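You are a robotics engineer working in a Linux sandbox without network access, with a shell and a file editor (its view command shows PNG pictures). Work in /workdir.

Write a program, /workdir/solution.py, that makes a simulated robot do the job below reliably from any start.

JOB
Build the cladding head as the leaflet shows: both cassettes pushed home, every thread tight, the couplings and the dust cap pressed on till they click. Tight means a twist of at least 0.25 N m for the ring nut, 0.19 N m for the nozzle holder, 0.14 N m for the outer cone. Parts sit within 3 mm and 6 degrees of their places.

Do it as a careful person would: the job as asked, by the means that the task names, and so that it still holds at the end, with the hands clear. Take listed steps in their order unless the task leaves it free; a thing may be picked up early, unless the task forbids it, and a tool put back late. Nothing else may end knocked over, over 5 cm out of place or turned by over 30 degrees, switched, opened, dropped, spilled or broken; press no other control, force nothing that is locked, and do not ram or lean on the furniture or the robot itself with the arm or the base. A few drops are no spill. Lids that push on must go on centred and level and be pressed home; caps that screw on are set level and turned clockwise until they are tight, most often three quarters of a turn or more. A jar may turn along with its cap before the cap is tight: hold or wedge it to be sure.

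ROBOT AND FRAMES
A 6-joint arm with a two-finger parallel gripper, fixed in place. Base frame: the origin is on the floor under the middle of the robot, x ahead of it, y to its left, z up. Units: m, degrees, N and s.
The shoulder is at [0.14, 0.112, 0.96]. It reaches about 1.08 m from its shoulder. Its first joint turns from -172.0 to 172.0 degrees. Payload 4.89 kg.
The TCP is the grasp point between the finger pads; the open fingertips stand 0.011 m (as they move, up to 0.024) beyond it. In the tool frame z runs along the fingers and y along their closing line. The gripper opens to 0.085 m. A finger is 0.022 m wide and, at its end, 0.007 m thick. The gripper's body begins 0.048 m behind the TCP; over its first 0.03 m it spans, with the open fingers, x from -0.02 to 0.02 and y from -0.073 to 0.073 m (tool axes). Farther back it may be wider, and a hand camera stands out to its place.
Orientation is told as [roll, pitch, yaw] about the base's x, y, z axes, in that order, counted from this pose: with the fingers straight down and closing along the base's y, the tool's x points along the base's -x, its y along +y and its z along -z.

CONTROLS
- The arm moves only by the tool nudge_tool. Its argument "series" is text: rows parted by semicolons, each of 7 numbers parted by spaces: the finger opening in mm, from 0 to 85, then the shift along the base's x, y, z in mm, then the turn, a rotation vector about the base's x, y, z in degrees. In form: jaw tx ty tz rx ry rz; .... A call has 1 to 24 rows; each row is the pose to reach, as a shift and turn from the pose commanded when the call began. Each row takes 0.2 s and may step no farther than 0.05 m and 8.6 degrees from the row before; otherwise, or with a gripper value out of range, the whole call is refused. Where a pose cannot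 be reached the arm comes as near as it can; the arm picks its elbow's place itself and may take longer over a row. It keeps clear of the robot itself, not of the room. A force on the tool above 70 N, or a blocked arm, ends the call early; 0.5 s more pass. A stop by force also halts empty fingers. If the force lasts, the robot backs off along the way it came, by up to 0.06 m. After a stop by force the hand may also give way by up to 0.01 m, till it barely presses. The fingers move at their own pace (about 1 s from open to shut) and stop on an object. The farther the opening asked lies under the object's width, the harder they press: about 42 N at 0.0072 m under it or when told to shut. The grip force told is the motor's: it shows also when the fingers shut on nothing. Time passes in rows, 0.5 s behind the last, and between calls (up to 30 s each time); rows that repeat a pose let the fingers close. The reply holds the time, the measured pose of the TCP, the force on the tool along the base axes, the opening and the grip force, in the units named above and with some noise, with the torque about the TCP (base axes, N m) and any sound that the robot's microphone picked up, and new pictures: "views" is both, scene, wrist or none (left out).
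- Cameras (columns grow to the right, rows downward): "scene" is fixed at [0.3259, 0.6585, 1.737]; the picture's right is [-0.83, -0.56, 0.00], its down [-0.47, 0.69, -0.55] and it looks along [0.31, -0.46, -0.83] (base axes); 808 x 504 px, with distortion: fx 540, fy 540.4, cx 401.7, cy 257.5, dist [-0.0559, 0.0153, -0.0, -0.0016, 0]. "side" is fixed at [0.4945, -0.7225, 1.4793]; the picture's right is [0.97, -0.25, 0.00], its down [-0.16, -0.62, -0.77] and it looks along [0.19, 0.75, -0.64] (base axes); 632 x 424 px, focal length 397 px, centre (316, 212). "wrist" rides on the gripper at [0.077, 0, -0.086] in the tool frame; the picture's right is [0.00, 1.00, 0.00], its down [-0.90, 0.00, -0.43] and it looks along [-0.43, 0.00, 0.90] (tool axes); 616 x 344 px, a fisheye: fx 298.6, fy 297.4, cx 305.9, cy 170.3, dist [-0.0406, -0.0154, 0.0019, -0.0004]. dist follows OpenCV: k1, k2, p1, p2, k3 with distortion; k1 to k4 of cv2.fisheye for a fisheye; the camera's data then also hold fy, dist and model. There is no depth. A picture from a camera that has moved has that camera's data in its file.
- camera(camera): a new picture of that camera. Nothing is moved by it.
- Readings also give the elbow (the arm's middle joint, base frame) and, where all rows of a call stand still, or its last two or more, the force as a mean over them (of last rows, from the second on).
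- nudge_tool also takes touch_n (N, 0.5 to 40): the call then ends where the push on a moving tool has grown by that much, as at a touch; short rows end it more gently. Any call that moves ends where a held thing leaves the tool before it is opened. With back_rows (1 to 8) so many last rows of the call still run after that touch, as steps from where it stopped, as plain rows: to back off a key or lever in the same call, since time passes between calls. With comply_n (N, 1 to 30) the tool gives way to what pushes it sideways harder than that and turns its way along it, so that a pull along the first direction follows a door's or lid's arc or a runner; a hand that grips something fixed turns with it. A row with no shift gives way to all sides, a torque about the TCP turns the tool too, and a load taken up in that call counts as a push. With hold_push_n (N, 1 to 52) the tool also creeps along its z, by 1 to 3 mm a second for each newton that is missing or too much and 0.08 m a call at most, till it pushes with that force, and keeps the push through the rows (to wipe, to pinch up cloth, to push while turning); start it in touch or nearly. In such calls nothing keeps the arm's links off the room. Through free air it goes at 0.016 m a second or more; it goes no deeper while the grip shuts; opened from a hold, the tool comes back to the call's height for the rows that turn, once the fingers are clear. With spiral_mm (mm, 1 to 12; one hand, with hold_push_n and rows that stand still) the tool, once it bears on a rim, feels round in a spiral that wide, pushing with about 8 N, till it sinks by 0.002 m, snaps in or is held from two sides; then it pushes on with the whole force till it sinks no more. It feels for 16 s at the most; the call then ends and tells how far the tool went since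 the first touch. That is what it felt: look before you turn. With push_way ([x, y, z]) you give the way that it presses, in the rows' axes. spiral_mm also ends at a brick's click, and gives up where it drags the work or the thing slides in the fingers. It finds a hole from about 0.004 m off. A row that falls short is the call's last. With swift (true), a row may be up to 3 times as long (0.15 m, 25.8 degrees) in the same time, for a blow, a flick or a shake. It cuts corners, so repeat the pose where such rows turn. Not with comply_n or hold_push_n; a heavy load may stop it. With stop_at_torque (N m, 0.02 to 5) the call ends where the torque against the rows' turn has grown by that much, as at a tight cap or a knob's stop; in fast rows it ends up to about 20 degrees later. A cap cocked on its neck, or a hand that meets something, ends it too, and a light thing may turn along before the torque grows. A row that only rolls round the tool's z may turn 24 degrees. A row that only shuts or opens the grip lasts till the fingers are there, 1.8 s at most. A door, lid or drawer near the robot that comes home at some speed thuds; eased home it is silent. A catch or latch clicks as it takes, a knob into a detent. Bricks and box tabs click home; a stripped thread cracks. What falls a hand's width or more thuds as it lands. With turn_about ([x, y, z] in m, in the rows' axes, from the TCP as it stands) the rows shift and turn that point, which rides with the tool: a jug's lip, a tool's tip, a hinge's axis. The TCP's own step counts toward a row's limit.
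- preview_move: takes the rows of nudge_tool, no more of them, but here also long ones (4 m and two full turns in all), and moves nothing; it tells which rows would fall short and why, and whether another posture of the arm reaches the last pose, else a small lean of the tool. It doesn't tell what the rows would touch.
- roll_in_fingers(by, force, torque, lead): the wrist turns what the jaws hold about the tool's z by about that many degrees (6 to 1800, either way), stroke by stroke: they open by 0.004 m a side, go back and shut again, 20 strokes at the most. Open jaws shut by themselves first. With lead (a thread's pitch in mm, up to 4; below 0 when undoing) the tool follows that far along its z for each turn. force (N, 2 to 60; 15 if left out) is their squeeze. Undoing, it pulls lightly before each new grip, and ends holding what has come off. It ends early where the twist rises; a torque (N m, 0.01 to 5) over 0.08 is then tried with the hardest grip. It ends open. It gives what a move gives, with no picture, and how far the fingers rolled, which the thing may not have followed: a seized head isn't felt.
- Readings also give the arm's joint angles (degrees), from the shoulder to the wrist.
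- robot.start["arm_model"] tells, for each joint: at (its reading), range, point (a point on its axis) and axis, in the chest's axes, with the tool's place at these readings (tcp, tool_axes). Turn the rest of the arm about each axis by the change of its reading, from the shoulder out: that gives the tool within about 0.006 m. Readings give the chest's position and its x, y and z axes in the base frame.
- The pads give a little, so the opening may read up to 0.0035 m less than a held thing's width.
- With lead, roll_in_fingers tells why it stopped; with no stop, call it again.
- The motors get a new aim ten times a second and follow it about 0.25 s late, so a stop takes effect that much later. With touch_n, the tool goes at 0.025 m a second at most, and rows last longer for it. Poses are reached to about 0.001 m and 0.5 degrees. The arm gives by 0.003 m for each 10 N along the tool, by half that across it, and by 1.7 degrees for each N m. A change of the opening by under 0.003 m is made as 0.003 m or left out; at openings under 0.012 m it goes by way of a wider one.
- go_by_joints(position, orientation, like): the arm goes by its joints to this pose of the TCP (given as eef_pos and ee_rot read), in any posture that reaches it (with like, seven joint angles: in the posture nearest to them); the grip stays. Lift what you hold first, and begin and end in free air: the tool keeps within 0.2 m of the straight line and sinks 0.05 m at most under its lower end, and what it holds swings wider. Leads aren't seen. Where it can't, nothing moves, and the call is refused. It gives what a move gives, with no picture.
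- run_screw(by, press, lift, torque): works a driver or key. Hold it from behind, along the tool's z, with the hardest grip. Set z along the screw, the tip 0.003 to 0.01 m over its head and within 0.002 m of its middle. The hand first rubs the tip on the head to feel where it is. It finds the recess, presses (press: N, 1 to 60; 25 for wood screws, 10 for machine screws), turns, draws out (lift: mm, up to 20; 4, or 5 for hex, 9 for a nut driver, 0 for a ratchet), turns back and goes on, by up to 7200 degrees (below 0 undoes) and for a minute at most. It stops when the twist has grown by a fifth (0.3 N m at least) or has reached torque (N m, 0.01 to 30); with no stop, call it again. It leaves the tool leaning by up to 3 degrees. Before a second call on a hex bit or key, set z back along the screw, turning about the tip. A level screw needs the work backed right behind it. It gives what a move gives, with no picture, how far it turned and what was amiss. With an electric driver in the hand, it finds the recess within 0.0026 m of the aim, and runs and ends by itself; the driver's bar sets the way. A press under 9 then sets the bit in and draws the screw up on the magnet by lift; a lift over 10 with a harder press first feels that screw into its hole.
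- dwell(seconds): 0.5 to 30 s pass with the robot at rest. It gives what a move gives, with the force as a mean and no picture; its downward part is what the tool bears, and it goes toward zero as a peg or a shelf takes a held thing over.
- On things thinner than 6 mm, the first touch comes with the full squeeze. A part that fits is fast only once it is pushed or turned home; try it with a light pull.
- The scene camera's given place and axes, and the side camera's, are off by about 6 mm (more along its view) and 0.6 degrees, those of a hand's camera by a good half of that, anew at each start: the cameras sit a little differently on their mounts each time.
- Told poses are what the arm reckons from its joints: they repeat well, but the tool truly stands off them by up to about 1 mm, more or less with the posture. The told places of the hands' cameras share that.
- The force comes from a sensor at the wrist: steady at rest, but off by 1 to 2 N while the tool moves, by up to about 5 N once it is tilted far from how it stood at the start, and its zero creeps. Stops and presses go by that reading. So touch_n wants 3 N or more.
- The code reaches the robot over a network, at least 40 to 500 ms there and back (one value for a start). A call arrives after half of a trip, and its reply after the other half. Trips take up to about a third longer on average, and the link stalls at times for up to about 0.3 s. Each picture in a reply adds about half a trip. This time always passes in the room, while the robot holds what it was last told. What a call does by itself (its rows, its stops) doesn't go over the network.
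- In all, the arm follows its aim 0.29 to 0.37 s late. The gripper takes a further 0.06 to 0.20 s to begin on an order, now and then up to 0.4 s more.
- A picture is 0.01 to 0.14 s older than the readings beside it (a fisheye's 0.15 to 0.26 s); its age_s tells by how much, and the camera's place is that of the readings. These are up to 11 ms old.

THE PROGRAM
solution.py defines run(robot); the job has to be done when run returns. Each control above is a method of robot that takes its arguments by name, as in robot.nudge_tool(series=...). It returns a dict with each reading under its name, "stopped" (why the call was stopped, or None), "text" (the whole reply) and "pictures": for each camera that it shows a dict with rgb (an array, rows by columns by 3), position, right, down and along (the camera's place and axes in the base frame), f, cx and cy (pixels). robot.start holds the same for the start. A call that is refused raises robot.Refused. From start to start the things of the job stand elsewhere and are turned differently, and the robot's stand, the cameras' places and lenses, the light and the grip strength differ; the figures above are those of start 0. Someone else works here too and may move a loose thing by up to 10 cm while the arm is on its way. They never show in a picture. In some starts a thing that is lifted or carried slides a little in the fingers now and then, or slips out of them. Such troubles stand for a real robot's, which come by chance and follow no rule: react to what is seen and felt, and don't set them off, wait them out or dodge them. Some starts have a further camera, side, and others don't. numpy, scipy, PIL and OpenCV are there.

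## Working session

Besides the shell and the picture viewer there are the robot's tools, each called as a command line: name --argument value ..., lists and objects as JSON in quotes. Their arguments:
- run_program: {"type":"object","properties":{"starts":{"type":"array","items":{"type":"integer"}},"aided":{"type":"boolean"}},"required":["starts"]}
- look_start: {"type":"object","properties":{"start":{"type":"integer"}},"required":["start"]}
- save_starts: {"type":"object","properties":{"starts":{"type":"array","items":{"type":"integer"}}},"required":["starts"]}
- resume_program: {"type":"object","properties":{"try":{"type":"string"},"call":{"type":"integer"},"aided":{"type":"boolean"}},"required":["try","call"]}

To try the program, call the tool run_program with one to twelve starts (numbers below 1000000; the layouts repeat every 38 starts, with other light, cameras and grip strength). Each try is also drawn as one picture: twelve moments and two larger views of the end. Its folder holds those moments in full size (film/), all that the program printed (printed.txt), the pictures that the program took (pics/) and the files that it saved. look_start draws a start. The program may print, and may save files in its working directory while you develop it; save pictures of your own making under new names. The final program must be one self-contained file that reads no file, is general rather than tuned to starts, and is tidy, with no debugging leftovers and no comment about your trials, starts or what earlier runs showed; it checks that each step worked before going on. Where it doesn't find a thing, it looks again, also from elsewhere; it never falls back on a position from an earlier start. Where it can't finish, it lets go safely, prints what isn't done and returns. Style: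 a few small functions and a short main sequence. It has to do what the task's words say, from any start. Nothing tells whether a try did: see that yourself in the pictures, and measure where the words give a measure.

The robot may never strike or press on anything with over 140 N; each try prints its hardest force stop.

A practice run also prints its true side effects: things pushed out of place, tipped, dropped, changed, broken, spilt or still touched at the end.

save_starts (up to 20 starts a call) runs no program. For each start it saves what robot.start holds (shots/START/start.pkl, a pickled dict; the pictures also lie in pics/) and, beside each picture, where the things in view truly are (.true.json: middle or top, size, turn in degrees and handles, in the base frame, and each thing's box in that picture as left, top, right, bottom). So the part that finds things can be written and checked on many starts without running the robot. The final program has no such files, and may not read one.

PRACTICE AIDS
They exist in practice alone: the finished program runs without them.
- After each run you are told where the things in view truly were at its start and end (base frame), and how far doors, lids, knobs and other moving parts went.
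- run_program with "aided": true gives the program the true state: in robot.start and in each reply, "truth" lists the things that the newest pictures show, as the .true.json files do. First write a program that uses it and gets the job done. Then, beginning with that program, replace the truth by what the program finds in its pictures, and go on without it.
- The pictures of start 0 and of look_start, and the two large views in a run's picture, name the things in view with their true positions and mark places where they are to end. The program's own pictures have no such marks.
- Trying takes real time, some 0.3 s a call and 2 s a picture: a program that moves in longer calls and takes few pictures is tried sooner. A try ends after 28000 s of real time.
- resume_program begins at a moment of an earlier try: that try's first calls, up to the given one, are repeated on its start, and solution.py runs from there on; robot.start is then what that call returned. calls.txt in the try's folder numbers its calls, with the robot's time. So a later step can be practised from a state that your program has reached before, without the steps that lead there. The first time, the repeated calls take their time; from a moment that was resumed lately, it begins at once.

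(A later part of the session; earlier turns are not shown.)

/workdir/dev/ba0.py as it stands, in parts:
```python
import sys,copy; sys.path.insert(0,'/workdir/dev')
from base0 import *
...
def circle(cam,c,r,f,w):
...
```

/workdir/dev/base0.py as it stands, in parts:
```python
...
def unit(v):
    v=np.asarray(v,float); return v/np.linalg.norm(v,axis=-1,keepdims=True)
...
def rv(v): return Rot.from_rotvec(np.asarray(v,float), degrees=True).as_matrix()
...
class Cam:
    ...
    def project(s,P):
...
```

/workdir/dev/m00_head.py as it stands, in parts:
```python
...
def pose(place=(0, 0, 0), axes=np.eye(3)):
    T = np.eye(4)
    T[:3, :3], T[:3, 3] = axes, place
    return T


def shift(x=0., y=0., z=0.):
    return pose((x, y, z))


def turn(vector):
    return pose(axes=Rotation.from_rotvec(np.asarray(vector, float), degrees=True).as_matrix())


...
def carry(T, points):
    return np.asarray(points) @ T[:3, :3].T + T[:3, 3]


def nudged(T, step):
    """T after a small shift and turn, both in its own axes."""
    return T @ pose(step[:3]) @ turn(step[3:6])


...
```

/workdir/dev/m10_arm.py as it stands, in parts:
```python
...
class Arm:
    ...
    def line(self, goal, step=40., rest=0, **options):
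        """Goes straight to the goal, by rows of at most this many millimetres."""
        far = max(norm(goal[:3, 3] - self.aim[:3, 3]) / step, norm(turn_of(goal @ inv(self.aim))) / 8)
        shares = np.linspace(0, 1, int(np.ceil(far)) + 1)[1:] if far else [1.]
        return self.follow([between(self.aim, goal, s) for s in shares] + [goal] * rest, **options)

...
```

run_program --starts '[0]'

```text
start 0: the program ran to its end; ended at 291 s after 79 calls; force stops 0; side effects: none; picture: runs/007_start0/film.png
truly, at the start (base frame, m): lens cassette middle [0.7, 0.108, 0.747], turned 117.0 degrees; window cassette middle [0.652, -0.073, 0.747], turned 95.0 degrees; insulator ring middle [0.611, 0.493, 0.745], turned 137.0 degrees; cooling jacket middle [0.884, 0.306, 0.751], turned 43.0 degrees; spacer ring middle [0.65, 0.216, 0.745], turned -90.0 degrees; jet carrier middle [0.822, 0.566, 0.755], turned 86.0 degrees; gas diffuser middle [0.795, 0.409, 0.745], turned -98.0 degrees; inner cone middle [0.844, 0.032, 0.758], turned 54.0 degrees; powder jet middle [0.927, 0.046, 0.764], turned -91.0 degrees; powder jet middle [0.937, -0.225, 0.764], turned -65.0 degrees; powder jet middle [0.707, 0.008, 0.764], turned 55.0 degrees; powder jet middle [0.638, -0.178, 0.764], turned -5.0 degrees; blue coupling middle [0.63, -0.019, 0.748], turned 6.0 degrees; red coupling middle [0.672, -0.369, 0.748], turned -24.0 degrees; green coupling middle [0.588, -0.155, 0.748], turned -94.0 degrees; ring nut middle [0.908, 0.173, 0.747], turned -82.0 degrees
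truly, at the end (base frame, m): lens cassette middle [0.7, 0.108, 0.747], turned 117.0 degrees; window cassette middle [0.652, -0.073, 0.747], turned 95.0 degrees; insulator ring middle [0.611, 0.493, 0.745], turned 137.0 degrees; cooling jacket middle [0.884, 0.306, 0.751], turned 43.0 degrees; spacer ring middle [0.65, 0.216, 0.745], turned -90.0 degrees; jet carrier middle [0.822, 0.566, 0.755], turned 86.0 degrees; gas diffuser middle [0.795, 0.409, 0.745], turned -98.0 degrees; inner cone middle [0.844, 0.032, 0.758], turned 54.0 degrees; powder jet middle [0.927, 0.046, 0.764], turned -91.0 degrees; powder jet middle [0.937, -0.225, 0.764], turned -65.0 degrees; powder jet middle [0.707, 0.008, 0.764], turned 55.0 degrees; powder jet middle [0.638, -0.178, 0.764], turned -5.0 degrees; blue coupling middle [0.63, -0.019, 0.748], turned 6.0 degrees; red coupling middle [0.672, -0.369, 0.748], turned -24.0 degrees; green coupling middle [0.644, -0.136, 0.748], turned 46.0 degrees; ring nut middle [0.908, 0.173, 0.747], turned -82.0 degrees
tle [ 719.8 -270.6  789.6] 3.5
settle [ 719.7 -270.6  790. ] 5.0
settle [ 719.7 -270.6  790. ] 6.4
85 85.2 [ 719.9 -270.4  750.9] [ 0.1 -0.3  1.1] stopped in row 9: the force on the tool changed by as much as was asked; the commanded pose now lies on the row's line, as far along as the tool got
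    [ 719.9 -270.4  750.9] [ 0.4 -0.1  0.5]
   up10 [ 0.  -0.1  9.8]
70 70.5 [ 719.7 -270.3  756.3] [-0.3 -0.1  0.1] stopped in row 7: the force on the tool changed by as much as was asked; the commanded pose now lies on the row's line, as far along as the tool got
    [ 719.8 -270.3  756.3] [-0.1  0.1  0.3]
   up10 [0.1 0.  9.3]
55 55.300000000000004 [ 720.8 -269.8  759.9] [0.2 0.2 0.6] stopped in row 6: the force on the tool changed by as much as was asked; the commanded pose now lies on the row's line, as far along as the tool got
    [ 720.8 -269.7  759.9] [0.5 0.  0.5]
   up10 [-0.3  0.1  9.8]
40 40.4 [ 719.5 -269.9  762.8] [-0.3  0.2 -0.6] stopped in row 5: the force on the tool changed by as much as was asked; the commanded pose now lies on the row's line, as far along as the tool got
    [ 719.5 -269.9  762.8] [-0.3 -0.2 -0.6]
   up10 [-0.2  0.1  9.9]
25 25.2 [ 719.9 -270.5  764.2] [ 0.1 -0.1  0.7] stopped in row 5: the force on the tool changed by as much as was asked; the commanded pose now lies on the row's line, as far along as the tool got
    [ 719.9 -270.5  764.3] [-0.4  0.   0.7]
   up10 [-0.1  0.8  9.5]
12 12.3 [ 720.2 -269.2  764.4] [-0.2  0.   0.8] stopped in row 5: the force on the tool changed by as much as was asked; the commanded pose now lies on the row's line, as far along as the tool got
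    [ 720.3 -269.2  764.4] [-0.5 -0.2  0.5]
   up10 [-0.2  0.1  9.7]
0 0.0 [ 720.  -270.4  764.1] [-0.7 -0.4  0.5] stopped in row 5: the force on the tool changed by as much as was asked; the commanded pose now lies on the row's line, as far along as the tool got
    [ 720.1 -270.5  764.1] [-0.5 -0.3  0.3]
   up10 [-0.5 -0.1  9.8]
clock: 59.7
eef_pos: [0.7196, -0.2706, 0.7739]
ee_rot: [-0.1, -0.2, 0.0]
wrist_force: [0.1, -0.3, -0.2]
mean force: [-0.09, -0.49, 0.01]
wrist_torque: [0.05, 0.05, -0.03]
finger_gap: 0.0
finger_force: 31.0
joint angles: [-33.1, 44.2, 0.0, 85.2, 129.7, 90.0, -33.1]
elbow: [0.3121, -0.1558, 1.265]
joints allow a turn about the tool's z of: [200.0, -140.0]
chest position: [0.0001, 0.0001, 0.96]
chest axes: [[1.0, 0.0, 0.0], [0.0, 1.0, 0.0], [0.0, 0.0, 1.0]]
skip carrier 30 62 None
skip jacket -90 35 None
real 88.19481563568115 290.2
```

```bash
cd /workdir/dev; cat > /tmp/g.py <<'EOF'
import sys,copy; sys.path.insert(0,'/workdir/dev')
from base0 import *
L=pickle.load(open('/workdir/runs/007_start0/log.pkl','rb'))
def corr(c,x=np.array([-0.28,-1.02,4.8,-0.052,0.081,0.128])):
    c=copy.copy(c); c.t=c.t+c.R@x[:3]/1000; c.R=c.R@rv(x[3:6]); return c
things=dict(red=(672,-369,748),cap=(620,-245,747),jet=(638,-178,764),green=(644,-136,748),window=(652,-73,747),blue=(630,-19,748),jet2=(707,8,764),
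        lens=(700,108,747),holder=(714,248,752),spacer=(650,216,745),insul=(611,493,745),diff=(795,409,745),carrier=(822,566,755),jacket=(884,306,751),nut=(908,173,747),inner=(844,32,758),outer=(871,-19,755))
out=[]
for i,l in enumerate(L):
    if l['tag'] not in things: continue
    cam=corr(Cam(l['pic'])); c=np.array(things[l['tag']])/1000.
    d=unit(c-cam.t); r=unit(np.cross(d,[0,0,1])); u=np.cross(r,d)
    h=dict(window=50,lens=50,carrier=75).get(l['tag'],33)/1000
    g=np.linspace(-h,h,400); A,B=np.meshgrid(g,-g); uv=cam.project(c+A[...,None]*r+B[...,None]*u).astype(np.float32)
    im=cv2.remap(cam.rgb[...,::-1].copy(),uv[...,0],uv[...,1],cv2.INTER_CUBIC)
    for v in range(-70,71,10):
        x=int(200+v/1000/h*200); cv2.line(im,(x,394),(x,400),(0,0,0)); cv2.line(im,(0,x),(6,x),(0,0,0))
    cv2.putText(im,f"{i} {l['tag']} el{np.degrees(np.arcsin(-d[2])):.0f}",(10,20),0,0.6,(0,0,255),1); out.append(im)
out+=[out[0]*0]*(48-len(out))
for k in range(0,48,16): cv2.imwrite(f'/workdir/v/p{k}.png',np.vstack([np.hstack(out[k+i:k+i+4]) for i in range(0,16,4)]))
EOF
python3 /tmp/g.py
```

```text
(no output)
```

View /workdir/v/p0.png

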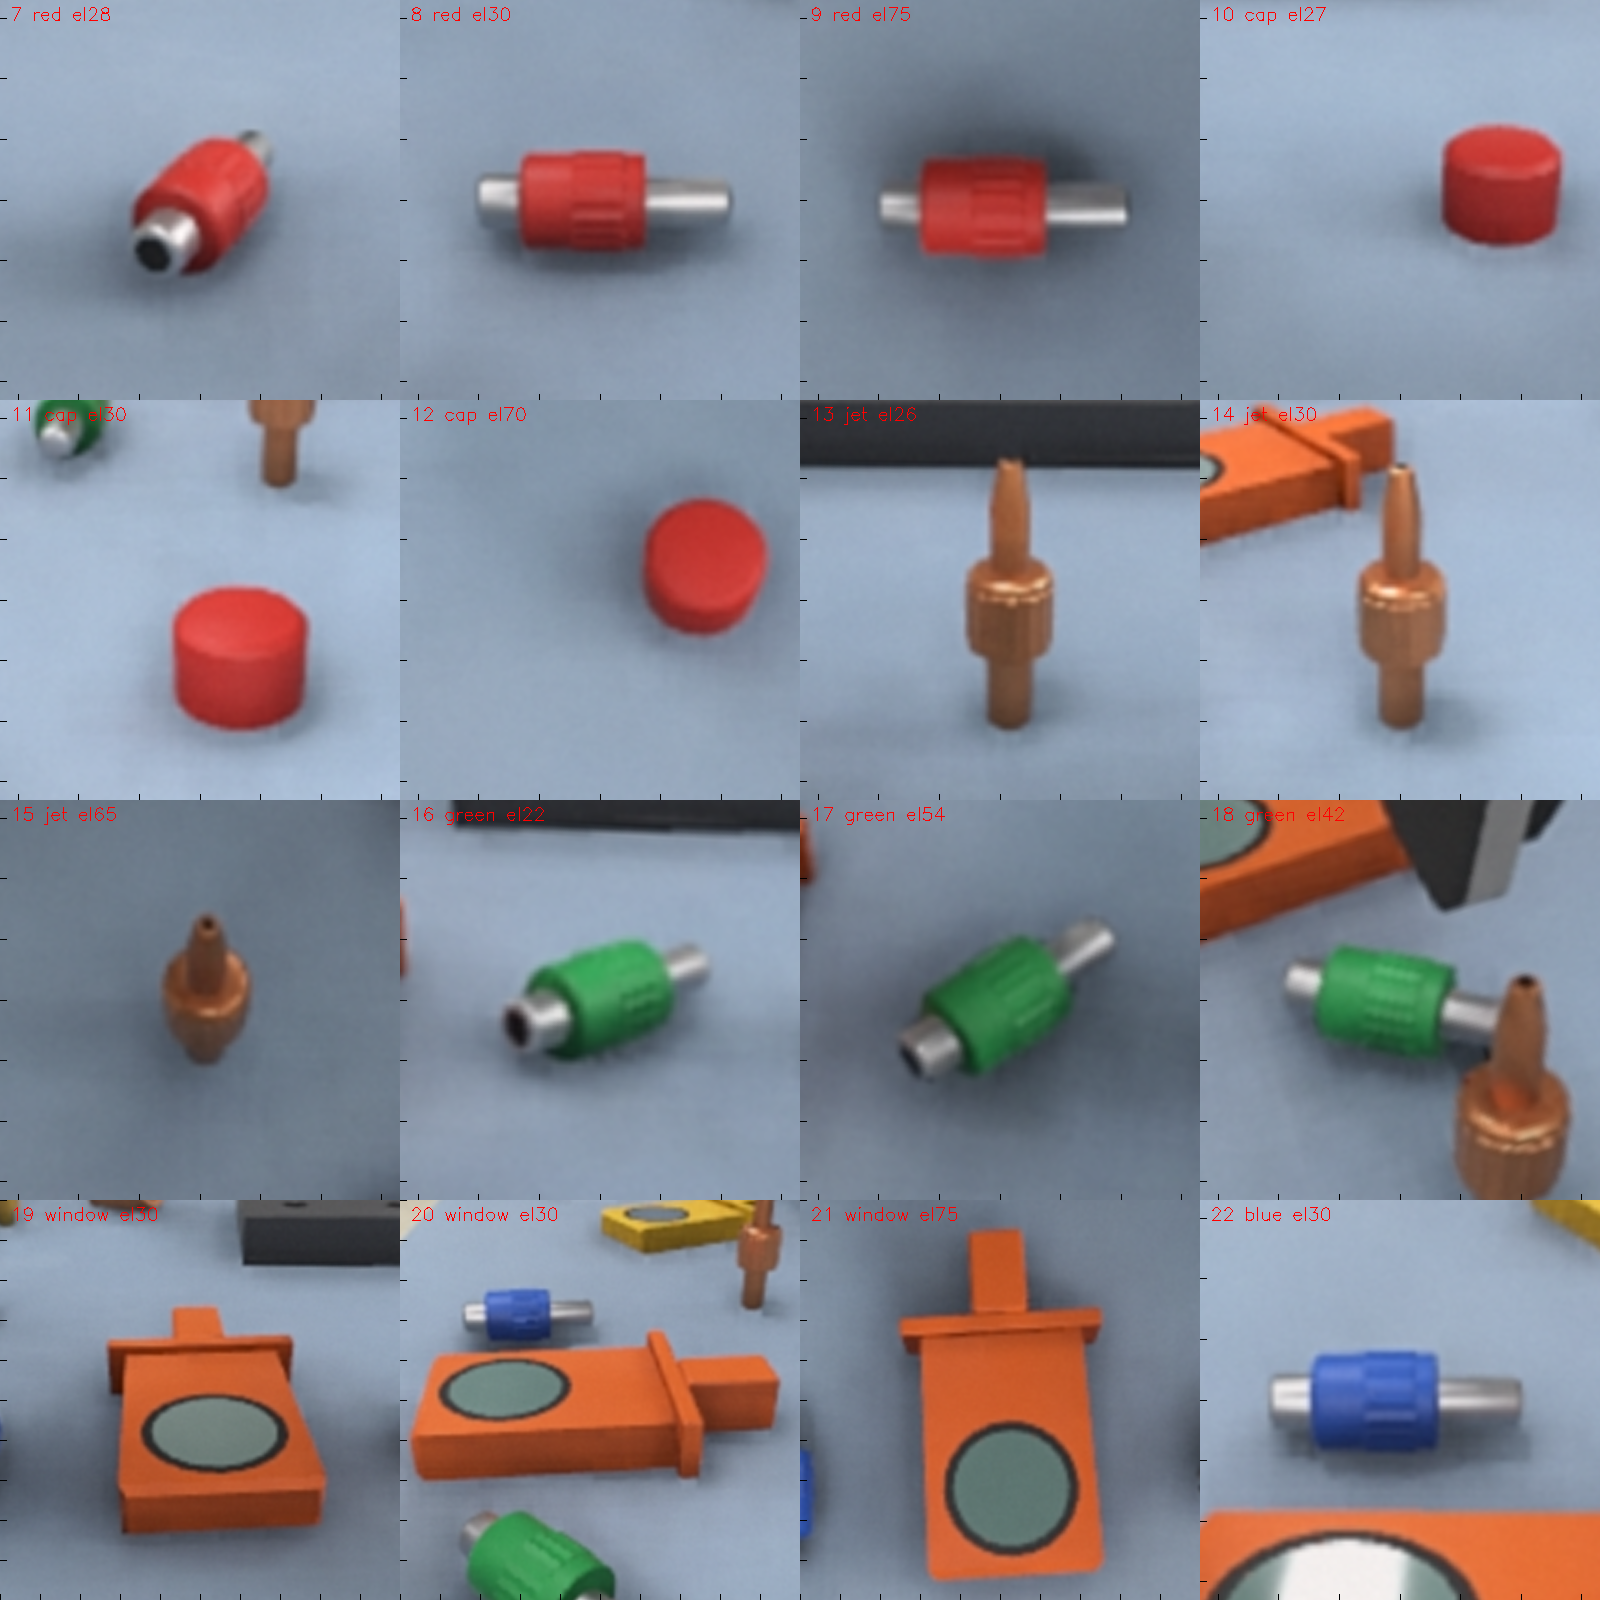

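View /workdir/v/p16.png

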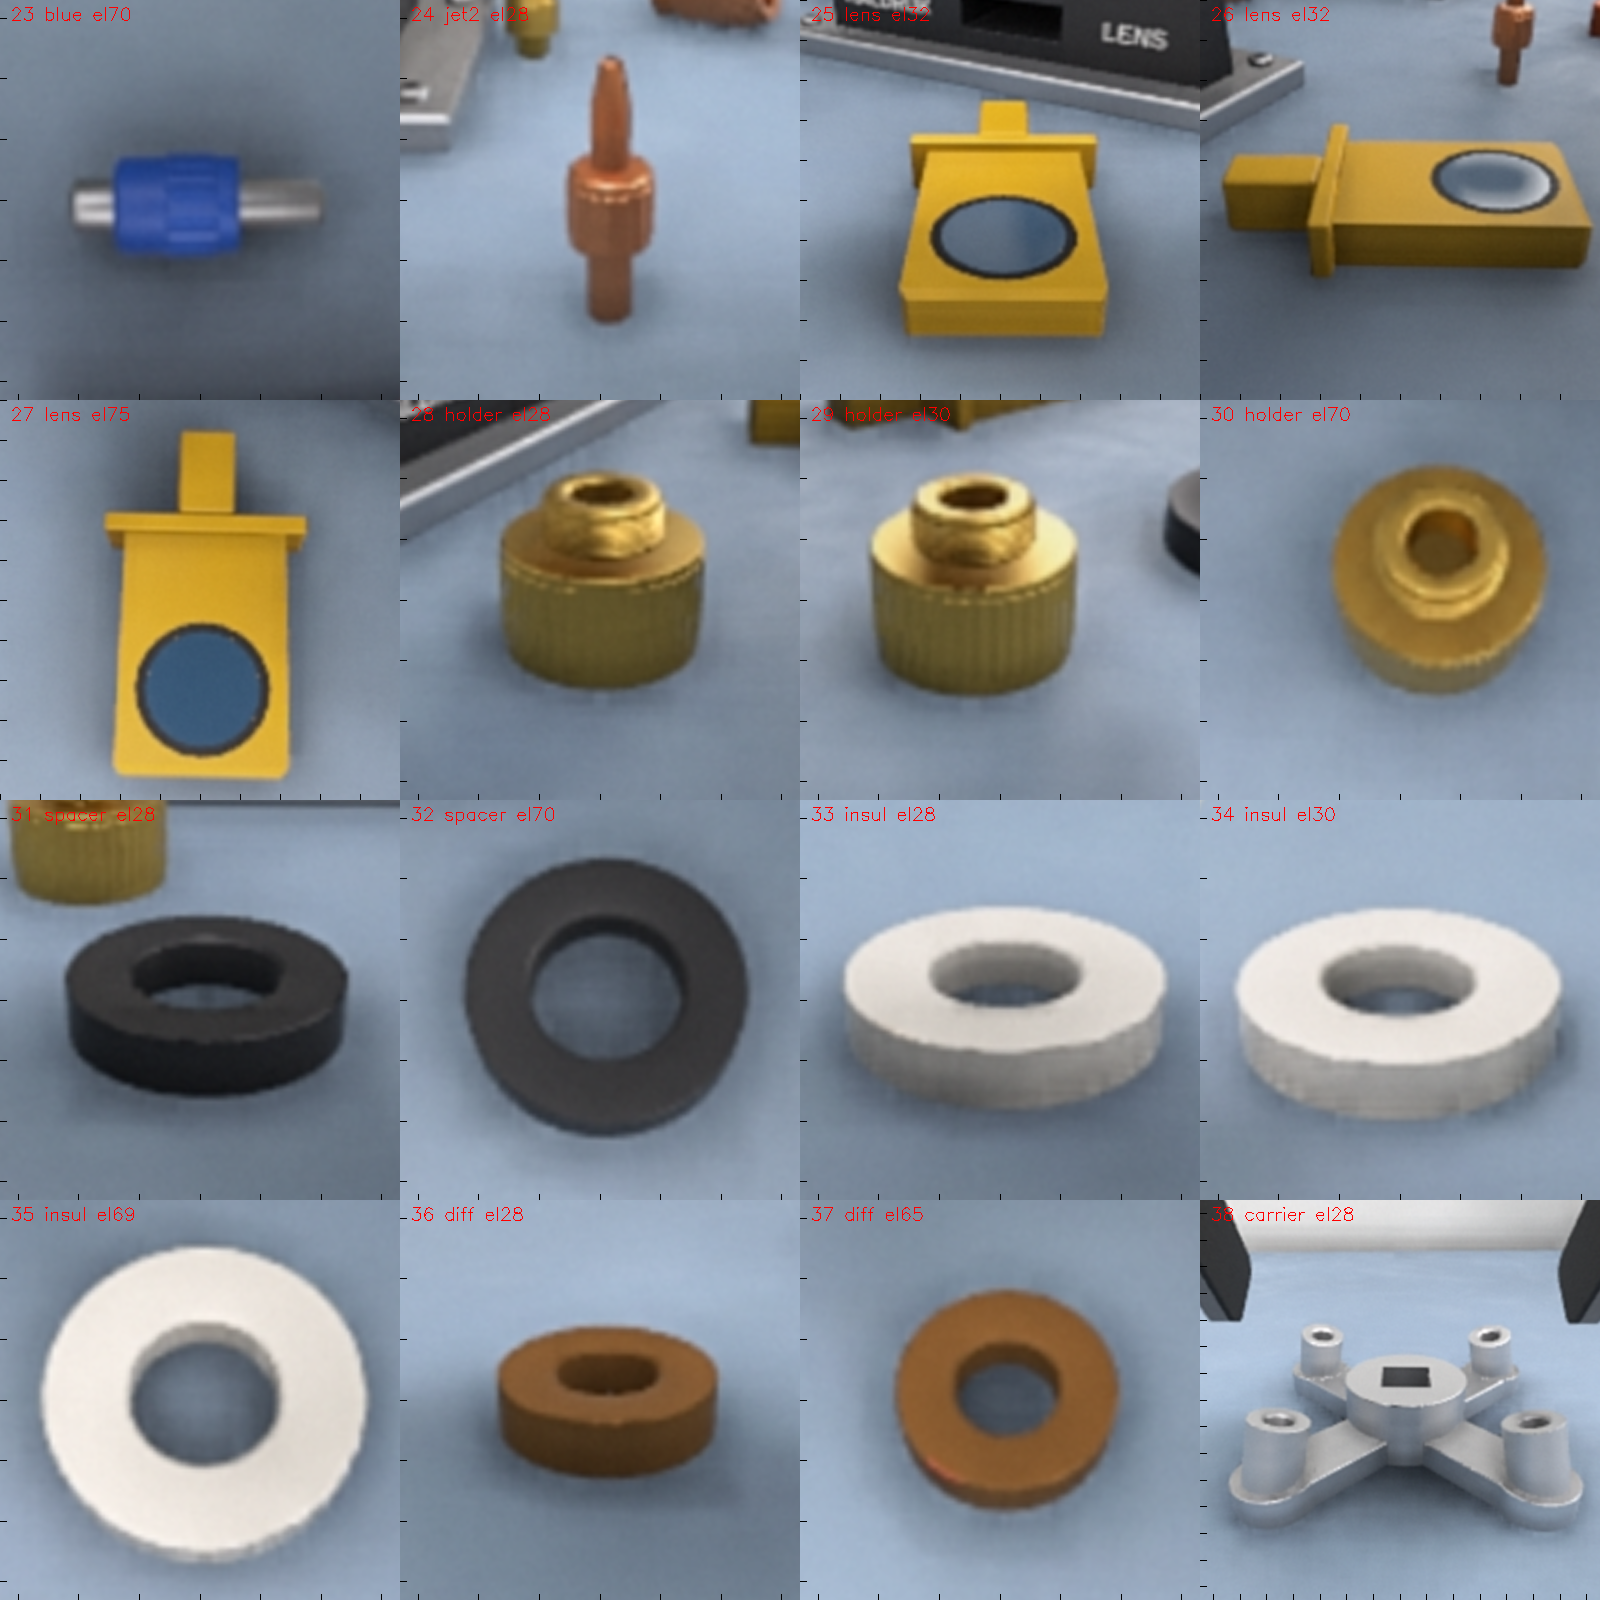

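View /workdir/v/p32.png

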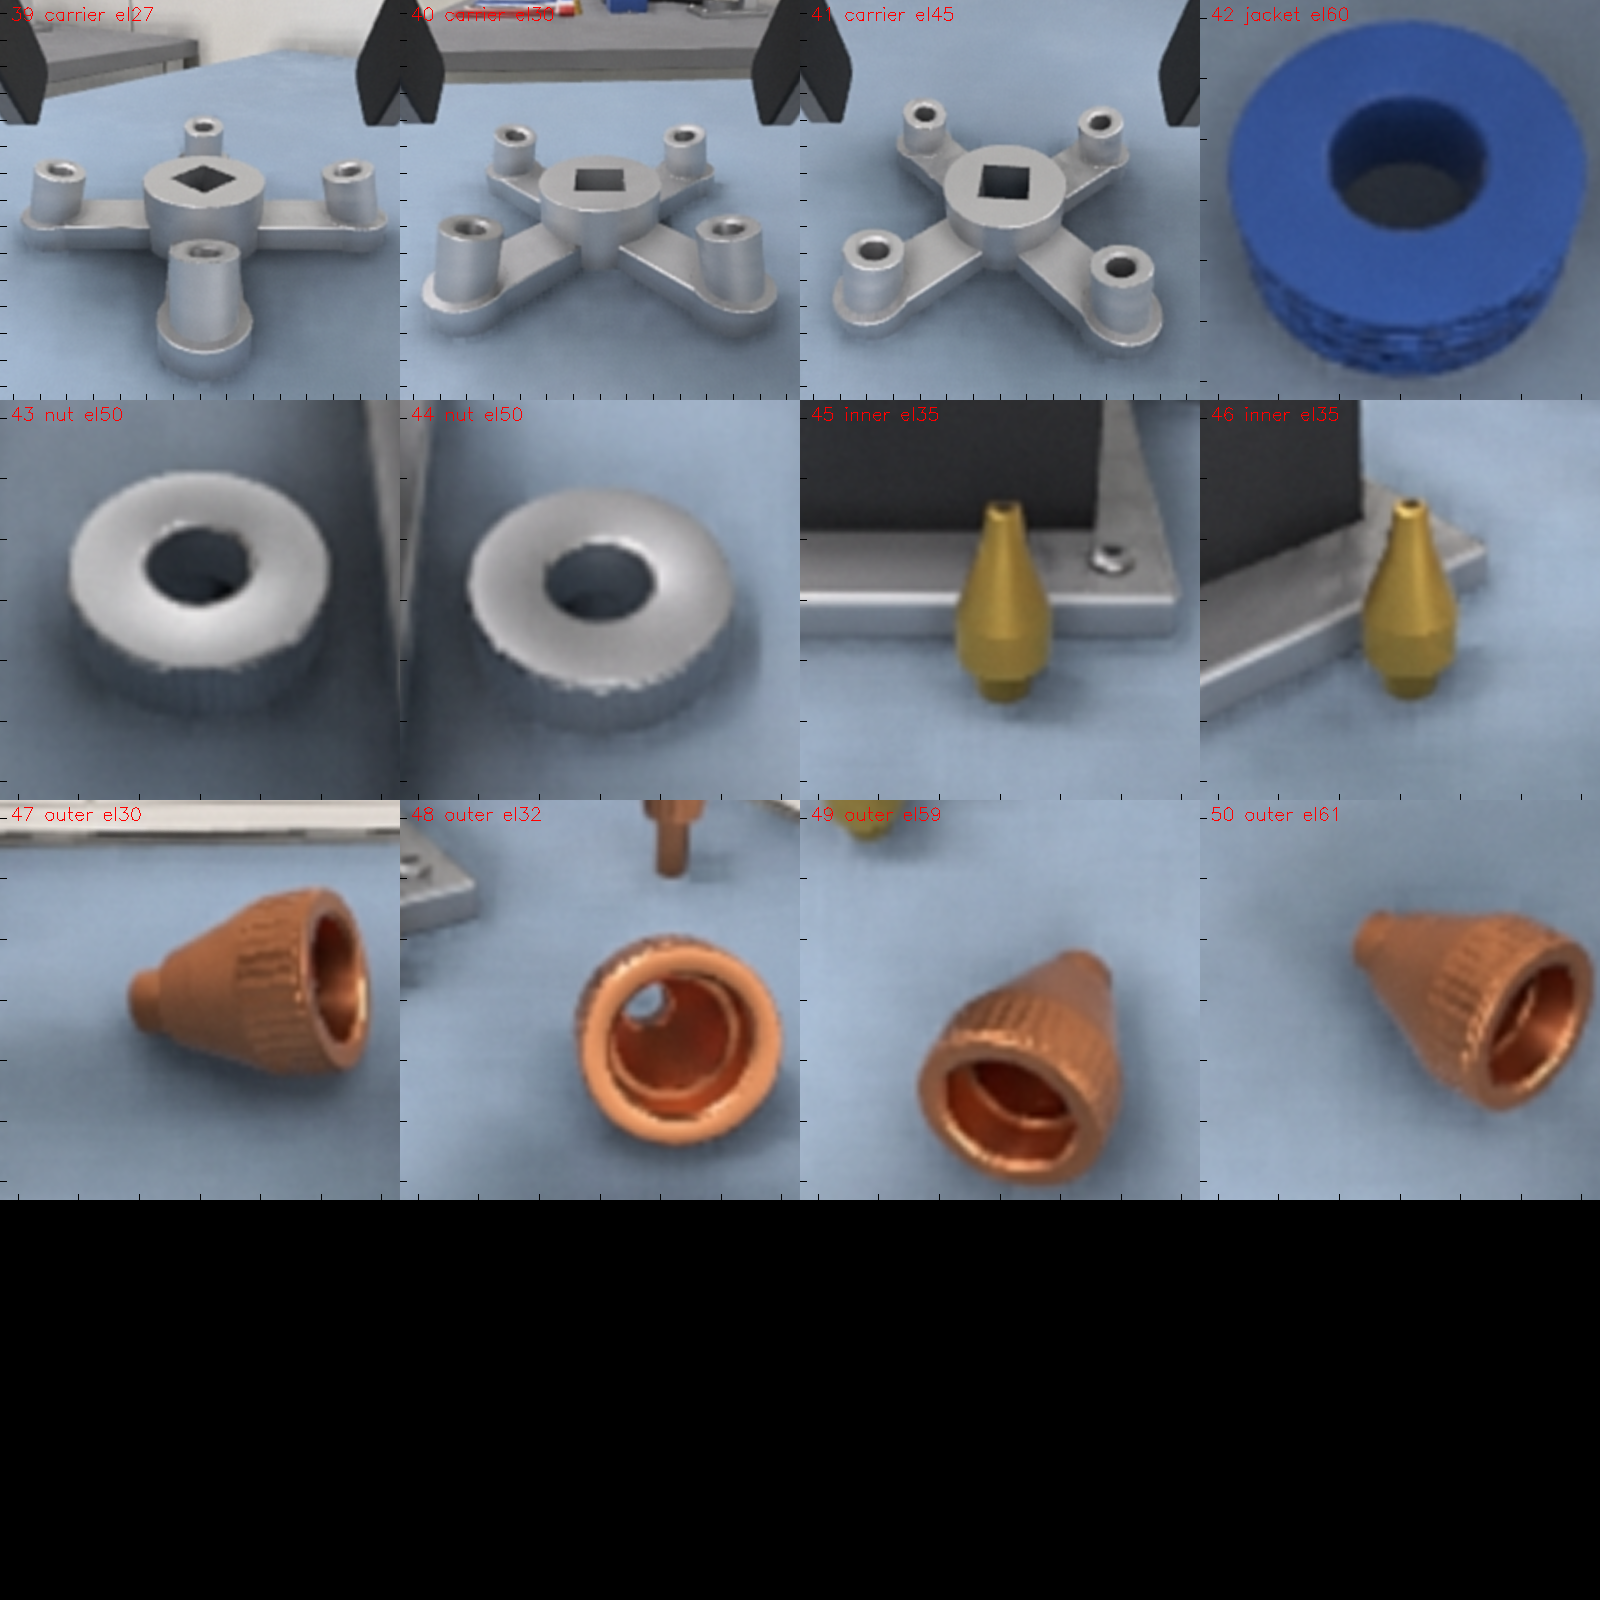

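```bash
cd /workdir/dev; cat > m20_mesh.py <<'EOF'


# ---------------------------------------------------------------- meshes

def lathe(colour, *outline, at=np.eye(4), sides=36):
    """A turned piece from its (radius, height) outline, given from the bottom outwards and up."""
    r, z = np.array(outline, float).T
    around = np.exp(2j * np.pi * np.arange(sides) / sides) * (1 + 3.3 / sides ** 2)
    flat = r[:, None] * around
    return carry(at, np.stack([flat.real, flat.imag, z[:, None] + 0 * flat.real], -1)), colour


def prism(colour, corners, low, high, at=np.eye(4)):
    """An upright piece over a convex anticlockwise polygon."""
    rim = np.array(corners, float)
    hub = 0 * rim + rim.mean(0)
    rings = [np.c_[ring, np.full(len(rim), z)] for ring, z in ((hub, low), (rim, low), (rim, high), (hub, high))]
    return carry(at, rings), colour


def block(colour, xs, ys, zs, at=np.eye(4)):
    (x0, x1), (y0, y1) = sorted(xs), sorted(ys)
    return prism(colour, [(x0, y0), (x1, y0), (x1, y1), (x0, y1)], *sorted(zs), at)


def disc(colour, radius, at, rise=0.05):
    """A round mark on a face, such as a hole."""
    return lathe(colour, (radius, 0), (radius, rise), (0, rise), at=at)


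def ring(colour, bore, radius, height):
    return lathe(colour, (bore, 0), (radius, 0), (radius, height), (bore, height), (bore, 0))


class Shape:
    """Flat faces with colours, points along their edges, and points all over them."""

    def __init__(self, *pieces, spacing=1.5):
        faces, colours, edges = [], [], []
        for grid, colour in pieces:
            beside = np.roll(grid, -1, 1)
            quads = np.stack([grid[:-1], beside[:-1], beside[1:], grid[1:]], 2)
            normals = face_normals(quads)
            rims = np.stack([grid[:-1], beside[:-1], normals, np.roll(normals, 1, 0)], 2)
            seams = np.stack([grid[:-1], grid[1:], normals, np.roll(normals, 1, 1)], 2)
            edges += [rims[0 if np.allclose(grid[0], grid[-1]) else 1:].reshape(-1, 4, 3), seams.reshape(-1, 4, 3)]
            faces.append(quads.reshape(-1, 4, 3))
            colours += [colour] * len(faces[-1])
        self.faces, self.colours = np.concatenate(faces), np.array(colours)
        self.normals = face_normals(self.faces)
        self.sample_edges(np.concatenate(edges), spacing)
        self.skin = skin_points(self.faces, 2 * spacing)
        corners = self.faces.reshape(-1, 3)
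        self.centre = (corners.min(0) + corners.max(0)) / 2
        self.radius = norm(corners - self.centre, axis=1).max()

    def sample_edges(self, edges, spacing):
        length = norm(edges[:, 1] - edges[:, 0], axis=1)
        fold = (edges[:, 2] * edges[:, 3]).sum(1)
        counts = np.where((length > 0.3) & (fold < 0.9999), np.ceil(length / spacing), 0).astype(int)
        which = np.repeat(np.arange(len(edges)), counts)
        share = (np.concatenate([np.arange(n) for n in counts]) + 0.5) / counts[which]
        along = (edges[:, 1] - edges[:, 0])[which]
        self.edge_points = edges[which, 0] + share[:, None] * along
        self.edge_steps = along / counts[which, None]
        self.edge_normals, self.edge_sharp = edges[which, 2:], fold[which] < 0.5

    def fronts(self, eye):
        return ((eye - self.faces[:, 0]) * self.normals).sum(1) > 0

    def hides(self, eye, points):
        """Which of the points lie behind this shape, seen from the eye (all in its own frame)."""
        front = self.fronts(eye)
        quads, normals = self.faces[front] - eye, self.normals[front]
        rays = points - eye
        rays = (rays - 0.8 * unit(rays)).astype(np.float32)
        hit = rays @ normals.T.astype(np.float32) < (quads[:, 0] * normals).sum(1)
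        for corner in range(4):
            hit &= rays @ np.cross(quads[:, corner - 1], quads[:, corner]).T.astype(np.float32) <= 0
        return hit.any(1)

    def outline(self, eye):
        """Numbers of the edge points that show from the eye."""
        facing = np.einsum("nk,njk->nj", unit(eye - self.edge_points), self.edge_normals)
        shown = np.flatnonzero((facing.prod(1) < 0) | (self.edge_sharp & (facing.min(1) > 0)))
        return shown[~self.hides(eye, self.edge_points[shown])]


def face_normals(quads):
    return unit(np.cross(quads[..., 2, :] - quads[..., 0, :], quads[..., 3, :] - quads[..., 1, :]))


def skin_points(faces, spacing):
    points = []
    for a, b, c, d in faces:
        u, v = (np.linspace(0, 1, int(max(norm(p - q), norm(r - s)) / spacing) + 2)[:, None]
                for p, q, r, s in ((a, b, c, d), (a, d, b, c)))
        points.append(((a + u * (b - a)) * (1 - v[:, None]) + (d + u * (c - d)) * v[:, None]).reshape(-1, 3))
    points = np.concatenate(points)
    return points[np.unique(np.round(points / spacing * 1.3), axis=0, return_index=True)[1]]
EOF
cat > m30_view.py <<'EOF'


# ---------------------------------------------------------------- pictures

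class View:
    """A picture of the hand's fisheye camera with the place that it was taken from."""

    def __init__(self, picture, gap=85., mount_error=np.eye(4)):
        self.rgb = np.asarray(picture["rgb"], np.float32)
        axes = np.array([picture[k] for k in ("right", "down", "along")]).T
        self.told = pose(1000 * np.array(picture["position"]), Rotation.from_matrix(axes).as_matrix())
        self.focal = np.array([picture["f"], picture["fy"]])
        self.middle = np.array([picture["cx"], picture["cy"]])
        self.bend = np.r_[np.array(picture["dist"])[3::-1], 1]
        self.size = np.array(self.rgb.shape[1::-1])
        self.gap = gap
        self.remount(mount_error)

    def remount(self, mount_error):
        self.pose = self.told @ mount_error
        self.eye = self.pose[:3, 3]

    def project(self, points):
        local = (np.asarray(points) - self.eye) @ self.pose[:3, :3]
        off = np.hypot(local[..., 0], local[..., 1]) + 1e-9
        angle = np.minimum(np.arctan2(off, local[..., 2]), 1.5)
        return self.middle + self.focal * local[..., :2] * (angle * np.polyval(self.bend, angle ** 2) / off)[..., None]

    def rays(self, pixels):
        flat = (np.asarray(pixels) - self.middle) / self.focal
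        angle = off = norm(flat, axis=-1, keepdims=True) + 1e-9
        for _ in range(6):
            angle = off / np.polyval(self.bend, angle ** 2)
        return np.concatenate([flat / off * np.sin(angle), np.cos(angle)], -1) @ self.pose[:3, :3].T

    def on_level(self, pixels, height):
        rays = self.rays(pixels)
        return self.eye + rays * (height - self.eye[2]) / np.minimum(rays[..., 2:], -1e-3)

    def shows(self, pixels, border=4):
        inside = ((pixels > border) & (pixels < self.size - 1 - border)).all(-1)
        return inside & (norm(pixels - self.middle, axis=-1) < self.size[0] / 2 - 12 - border)


def sample(image, pixels, how=cv2.INTER_CUBIC):
    return cv2.remap(image, pixels.astype(np.float32), None, how, borderMode=cv2.BORDER_REPLICATE)


def edge_terms(shape, T, view, reach, others=()):
    """Searches the picture across each visible edge of a shape at the pose T.

    Gives, for each edge point: its place, the pixels that it moves across the edge for each
    millimetre, the pixels from it to the edge in the picture, its length and that edge's strength.
    """
    shown = shape.outline(carry(inv(T), view.eye))
    points = carry(T, shape.edge_points[shown])
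    keep = view.shows(view.project(points))
    for other, place in others:
        back = inv(place)
        keep[keep] = ~other.hides(carry(back, view.eye), carry(back, points[keep]))
    shown, points = shown[keep], points[keep]
    if not len(points):
        return np.zeros((0, 3)), np.zeros((0, 3)), *np.zeros((3, 0))
    pixels = view.project(points)
    slopes = np.stack([view.project(points + 0.05 * axis) - pixels for axis in (X, Y, Z)], -1) / 0.05
    along = np.einsum("njk,nk->nj", slopes, shape.edge_steps[shown] @ T[:3, :3].T)
    across = unit(along[:, ::-1] * (1, -1))
    offsets = np.arange(-np.ceil(2 * reach) - 2, np.ceil(2 * reach) + 2.1, 0.5)
    lines = pixels[:, None] + offsets[:, None] * across[:, None]
    profile = sum(sample(view.rgb, lines + s * unit(along)[:, None]) for s in (-0.8, 0.8)) / 2
    strength = 2 * norm(gaussian_filter1d(profile, 1.2, axis=1, order=1), axis=-1)
    peak = (strength[:, 1:-1] >= strength[:, :-2]) & (strength[:, 1:-1] >= strength[:, 2:])
    best = 1 + np.argmax(peak * np.sqrt(strength[:, 1:-1]) * np.exp(-0.5 * (offsets[1:-1] / reach) ** 2), axis=1)
    before, top, after = (strength[np.arange(len(best)), best + k] for k in (-1, 0, 1))
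    found = offsets[best] + 0.25 * np.clip((after - before) / (2 * top - before - after + 1e-6), -1, 1)
    return points, np.einsum("nj,njk->nk", across, slopes), found, norm(along, axis=1), top


def edge_weights(found, length, strength, reach):
    trust = np.clip((strength - 3) / 20, 0, 1)
    return np.minimum(length, 4) / 4 * trust / (1 + (found / (0.45 * reach)) ** 2) ** 2


def motion_rows(points, slopes, frame):
    """How far edge points move in the picture for a shift and a turn in the frame's axes."""
    axes = frame[:3, :3]
    return np.c_[slopes @ axes, np.radians(np.cross(points - frame[:3, 3], slopes) @ axes)]


def fit(shape, T, views, slack, frame=None, others=(), reaches=(4, 3, 2, 1.5, 1, 1)):
    """Moves a pose till the shape's edges lie on those in the pictures.

    slack tells how far it is likely to be off along and about the axes of the frame.
    """
    frame = pose(carry(T, shape.centre)) if frame is None else frame
    firmness = np.diag(1 / np.maximum(slack, 1e-3) ** 2)
    inner, step = inv(frame) @ T, np.zeros(6)
    for reach in reaches:
        moved = nudged(frame, step)
        points, slopes, found, length, strength = map(np.concatenate, zip(
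            *(edge_terms(shape, moved @ inner, view, reach, others) for view in views)))
        rows = motion_rows(points, slopes, pose(moved[:3, 3], frame[:3, :3]))
        change = np.zeros(6)
        for width in (2, 1.4, 1):
            weighted = rows.T * edge_weights(found - rows @ change, length, strength, width * reach)
            change = np.linalg.solve(weighted @ rows + firmness, weighted @ found - firmness @ step)
        step += change
    return nudged(frame, step) @ inner


def edge_match(shape, T, view, others=()):
    """The share of a shape's visible edges that the picture bears out."""
    _, _, found, length, strength = edge_terms(shape, T, view, 1, others)
    return (length * (abs(found) < 0.9) * (strength > 6)).sum() / (length.sum() + 10)
EOF
cat > tools.py <<'EOF'
import pickle,sys,time,json,glob
def load(*mods):
    g={}
    for m in mods: exec(compile(open(f'/workdir/dev/{m}.py').read(),m+'.py','exec'),g)
    return g
globals().update({k:v for k,v in load('m00_head','m20_mesh','m30_view').items() if not k.startswith('__')})
from scipy.spatial import cKDTree
np.set_printoptions(precision=2,suppress=True,linewidth=190)
def crop(view,items,centre,half,size=400,gain=1.0):
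    "upright close-up with the edges of items [(shape,T)] drawn in"
    d=unit(centre-view.eye); r=unit(np.cross(d,view.pose[:3,1])); u=np.cross(r,d)
    g=np.linspace(-half,half,size); A,B=np.meshgrid(g,-g)
    im=np.clip(sample(view.rgb,view.project(centre+A[...,None]*r+B[...,None]*u))*gain,0,255).astype(np.uint8)[...,::-1].copy()
    for k,(sh,T) in enumerate(items):
        P=carry(T,sh.edge_points[sh.outline(carry(inv(T),view.eye))])-view.eye
        P=P[P@d>1]; P=P*(norm(centre-view.eye)/(P@d))[:,None]
        for x,y in zip(P@r,P@u): cv2.circle(im,(int(round(((x+half)/(2*half)*(size-1))*4)),int(round(((half-y)/(2*half)*(size-1))*4))),3,[(0,255,0),(255,0,255),(0,255,255)][k%3],-1,cv2.LINE_AA,2)
    return im
def sheet(ims,path,cols=4):
    ims=list(ims); ims+=[ims[0]*0]*(-len(ims)%cols)
    cv2.imwrite(path,np.vstack([np.hstack(ims[i:i+cols]) for i in range(0,len(ims),cols)]))
def fit_dims(make,dims,insts,slack,rounds=(3,2,1.5,1,1,1),sig=1.0,free=None):
    "insts: [[T,views]]; refines dims and poses together"
    names=list(free or dims); d0=dict(dims); dims=dict(dims); nd=len(names); steps=np.zeros((len(insts),6))
    for reach in rounds:
        sh=make(**dims); alts=[make(**{**dims,n:dims[n]+0.1}) for n in names]
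        N=nd+6*len(insts); H=np.zeros((N,N)); b=np.zeros(N)
        H[:nd,:nd]+=np.eye(nd)/sig**2; b[:nd]-=np.array([dims[n]-d0[n] for n in names])/sig**2
        for i,(T,views) in enumerate(insts):
            s=slice(nd+6*i,nd+6*i+6); F=1/np.maximum(slack,1e-3)**2; H[s,s]+=np.diag(F); b[s]-=F*steps[i]
            for v in views:
                P,g,f,l,st=edge_terms(sh,T,v,reach)
                if not len(P): continue
                J=np.zeros((len(P),N)); J[:,s]=motion_rows(P,g,pose(carry(T,sh.centre)))
                own=carry(inv(T),P); i0=cKDTree(sh.edge_points).query(own)[1]; key=np.c_[own,3*sh.edge_normals[i0].reshape(-1,6)]
                for k,a in enumerate(alts):
                    j=cKDTree(np.c_[a.edge_points,3*a.edge_normals.reshape(-1,6)]).query(key)[1]
                    J[:,k]=np.clip((((a.edge_points[j]-own)@T[:3,:3].T)*g).sum(1)/0.1,-8,8)
                W=J.T*edge_weights(f,l,st,reach*1.5); H+=W@J; b+=W@f
        x=np.linalg.solve(H,b)
        for k,n in enumerate(names): dims[n]+=x[k]
        for i,ins in enumerate(insts):
            F=pose(carry(ins[0],sh.centre)); ins[0]=nudged(F,x[nd+6*i:nd+6*i+6])@inv(F)@ins[0]; steps[i]+=x[nd+6*i:nd+6*i+6]
    sd=np.sqrt(np.diag(inv(H)))
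    print(' '.join(f'{n}={dims[n]:.2f}'+('?' if sd[k]>0.25 else '') for k,n in enumerate(names)))
    return dims,make(**dims)
EOF
cat > /tmp/g.py <<'EOF'
import sys; sys.path.insert(0,'/workdir/dev')
from tools import *
D=nudged(np.eye(4),np.array([-0.28,-1.02,4.8,-0.052,0.081,0.128]))
L5=[l for l in pickle.load(open('/workdir/runs/005_start0/log.pkl','rb')) if l['tag']=='body'][3:]
V=[View(l['pic'],85,D) for l in L5]
def body(px=50,py=105,pz=8,bx=38,by=82,bz=66,r1=12,z1=108,sq=8.5,z2=128,r3=7.8,z3=168,sw=21.5,s1=17,s2=30,s3=42,s4=55,pr=11.5,ph=4.8):
    F=turn(-90*Y)
    return Shape(block('steel',(-px,px),(-py,py),(0,pz)),block('black',(-bx,bx),(-by,by),(pz,bz)),lathe('steel',(0,bz),(r1,bz),(r1,z1),(0,z1)),block('steel',(-sq,sq),(-sq,sq),(z1,z2)),
      lathe('steel',(0,z2),(r3,z2),(r3,z3-1),(r3-1,z3),(0,z3)),
      block('black',(-bx-.05,-bx),(-sw,sw),(s1,s2)),block('black',(-bx-.05,-bx),(-sw,sw),(s3,s4)),
      *[p for x,y in ((20,62),(-20,62),(0,-62)) for p in (disc('red',pr,shift(x,y,bz)),disc('black',ph,shift(x,y,bz),0.1))],spacing=2.5)
import inspect
dims={k:float(p.default) for k,p in inspect.signature(body).parameters.items()}
ins=[[shift(825.3,148.9,740)@turn(-0.1*Z),V]]
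dims,sh=fit_dims(body,dims,ins,np.array([3,3,.2,.1,.1,1]),rounds=(5,4,3,2,1.5,1,1),sig=3)
print(ins[0][0])
T=ins[0][0]
sheet([crop(V[k],[(sh,T)],carry(T,[0,0,75]),125,800,1.3) for k in (11,9,2,8)],'/workdir/v/a.png',2)
EOF
time python3 /tmp/g.py
```

```text
px=50.86 py=104.35 pz=10.75 bx=37.85 by=81.84 bz=66.39 r1=11.90 z1=107.83 sq=8.53 z2=128.74 r3=7.76 z3=168.02 sw=20.35 s1=19.14 s2=31.11 s3=42.76 s4=55.16 pr=11.55 ph=4.74
[[  1.     0.    -0.   825.33]
 [ -0.     1.    -0.   148.8 ]
 [  0.     0.     1.   740.15]
 [  0.     0.     0.     1.  ]]
real	0m8.044s
user	0m11.066s
sys	0m0.245s
```

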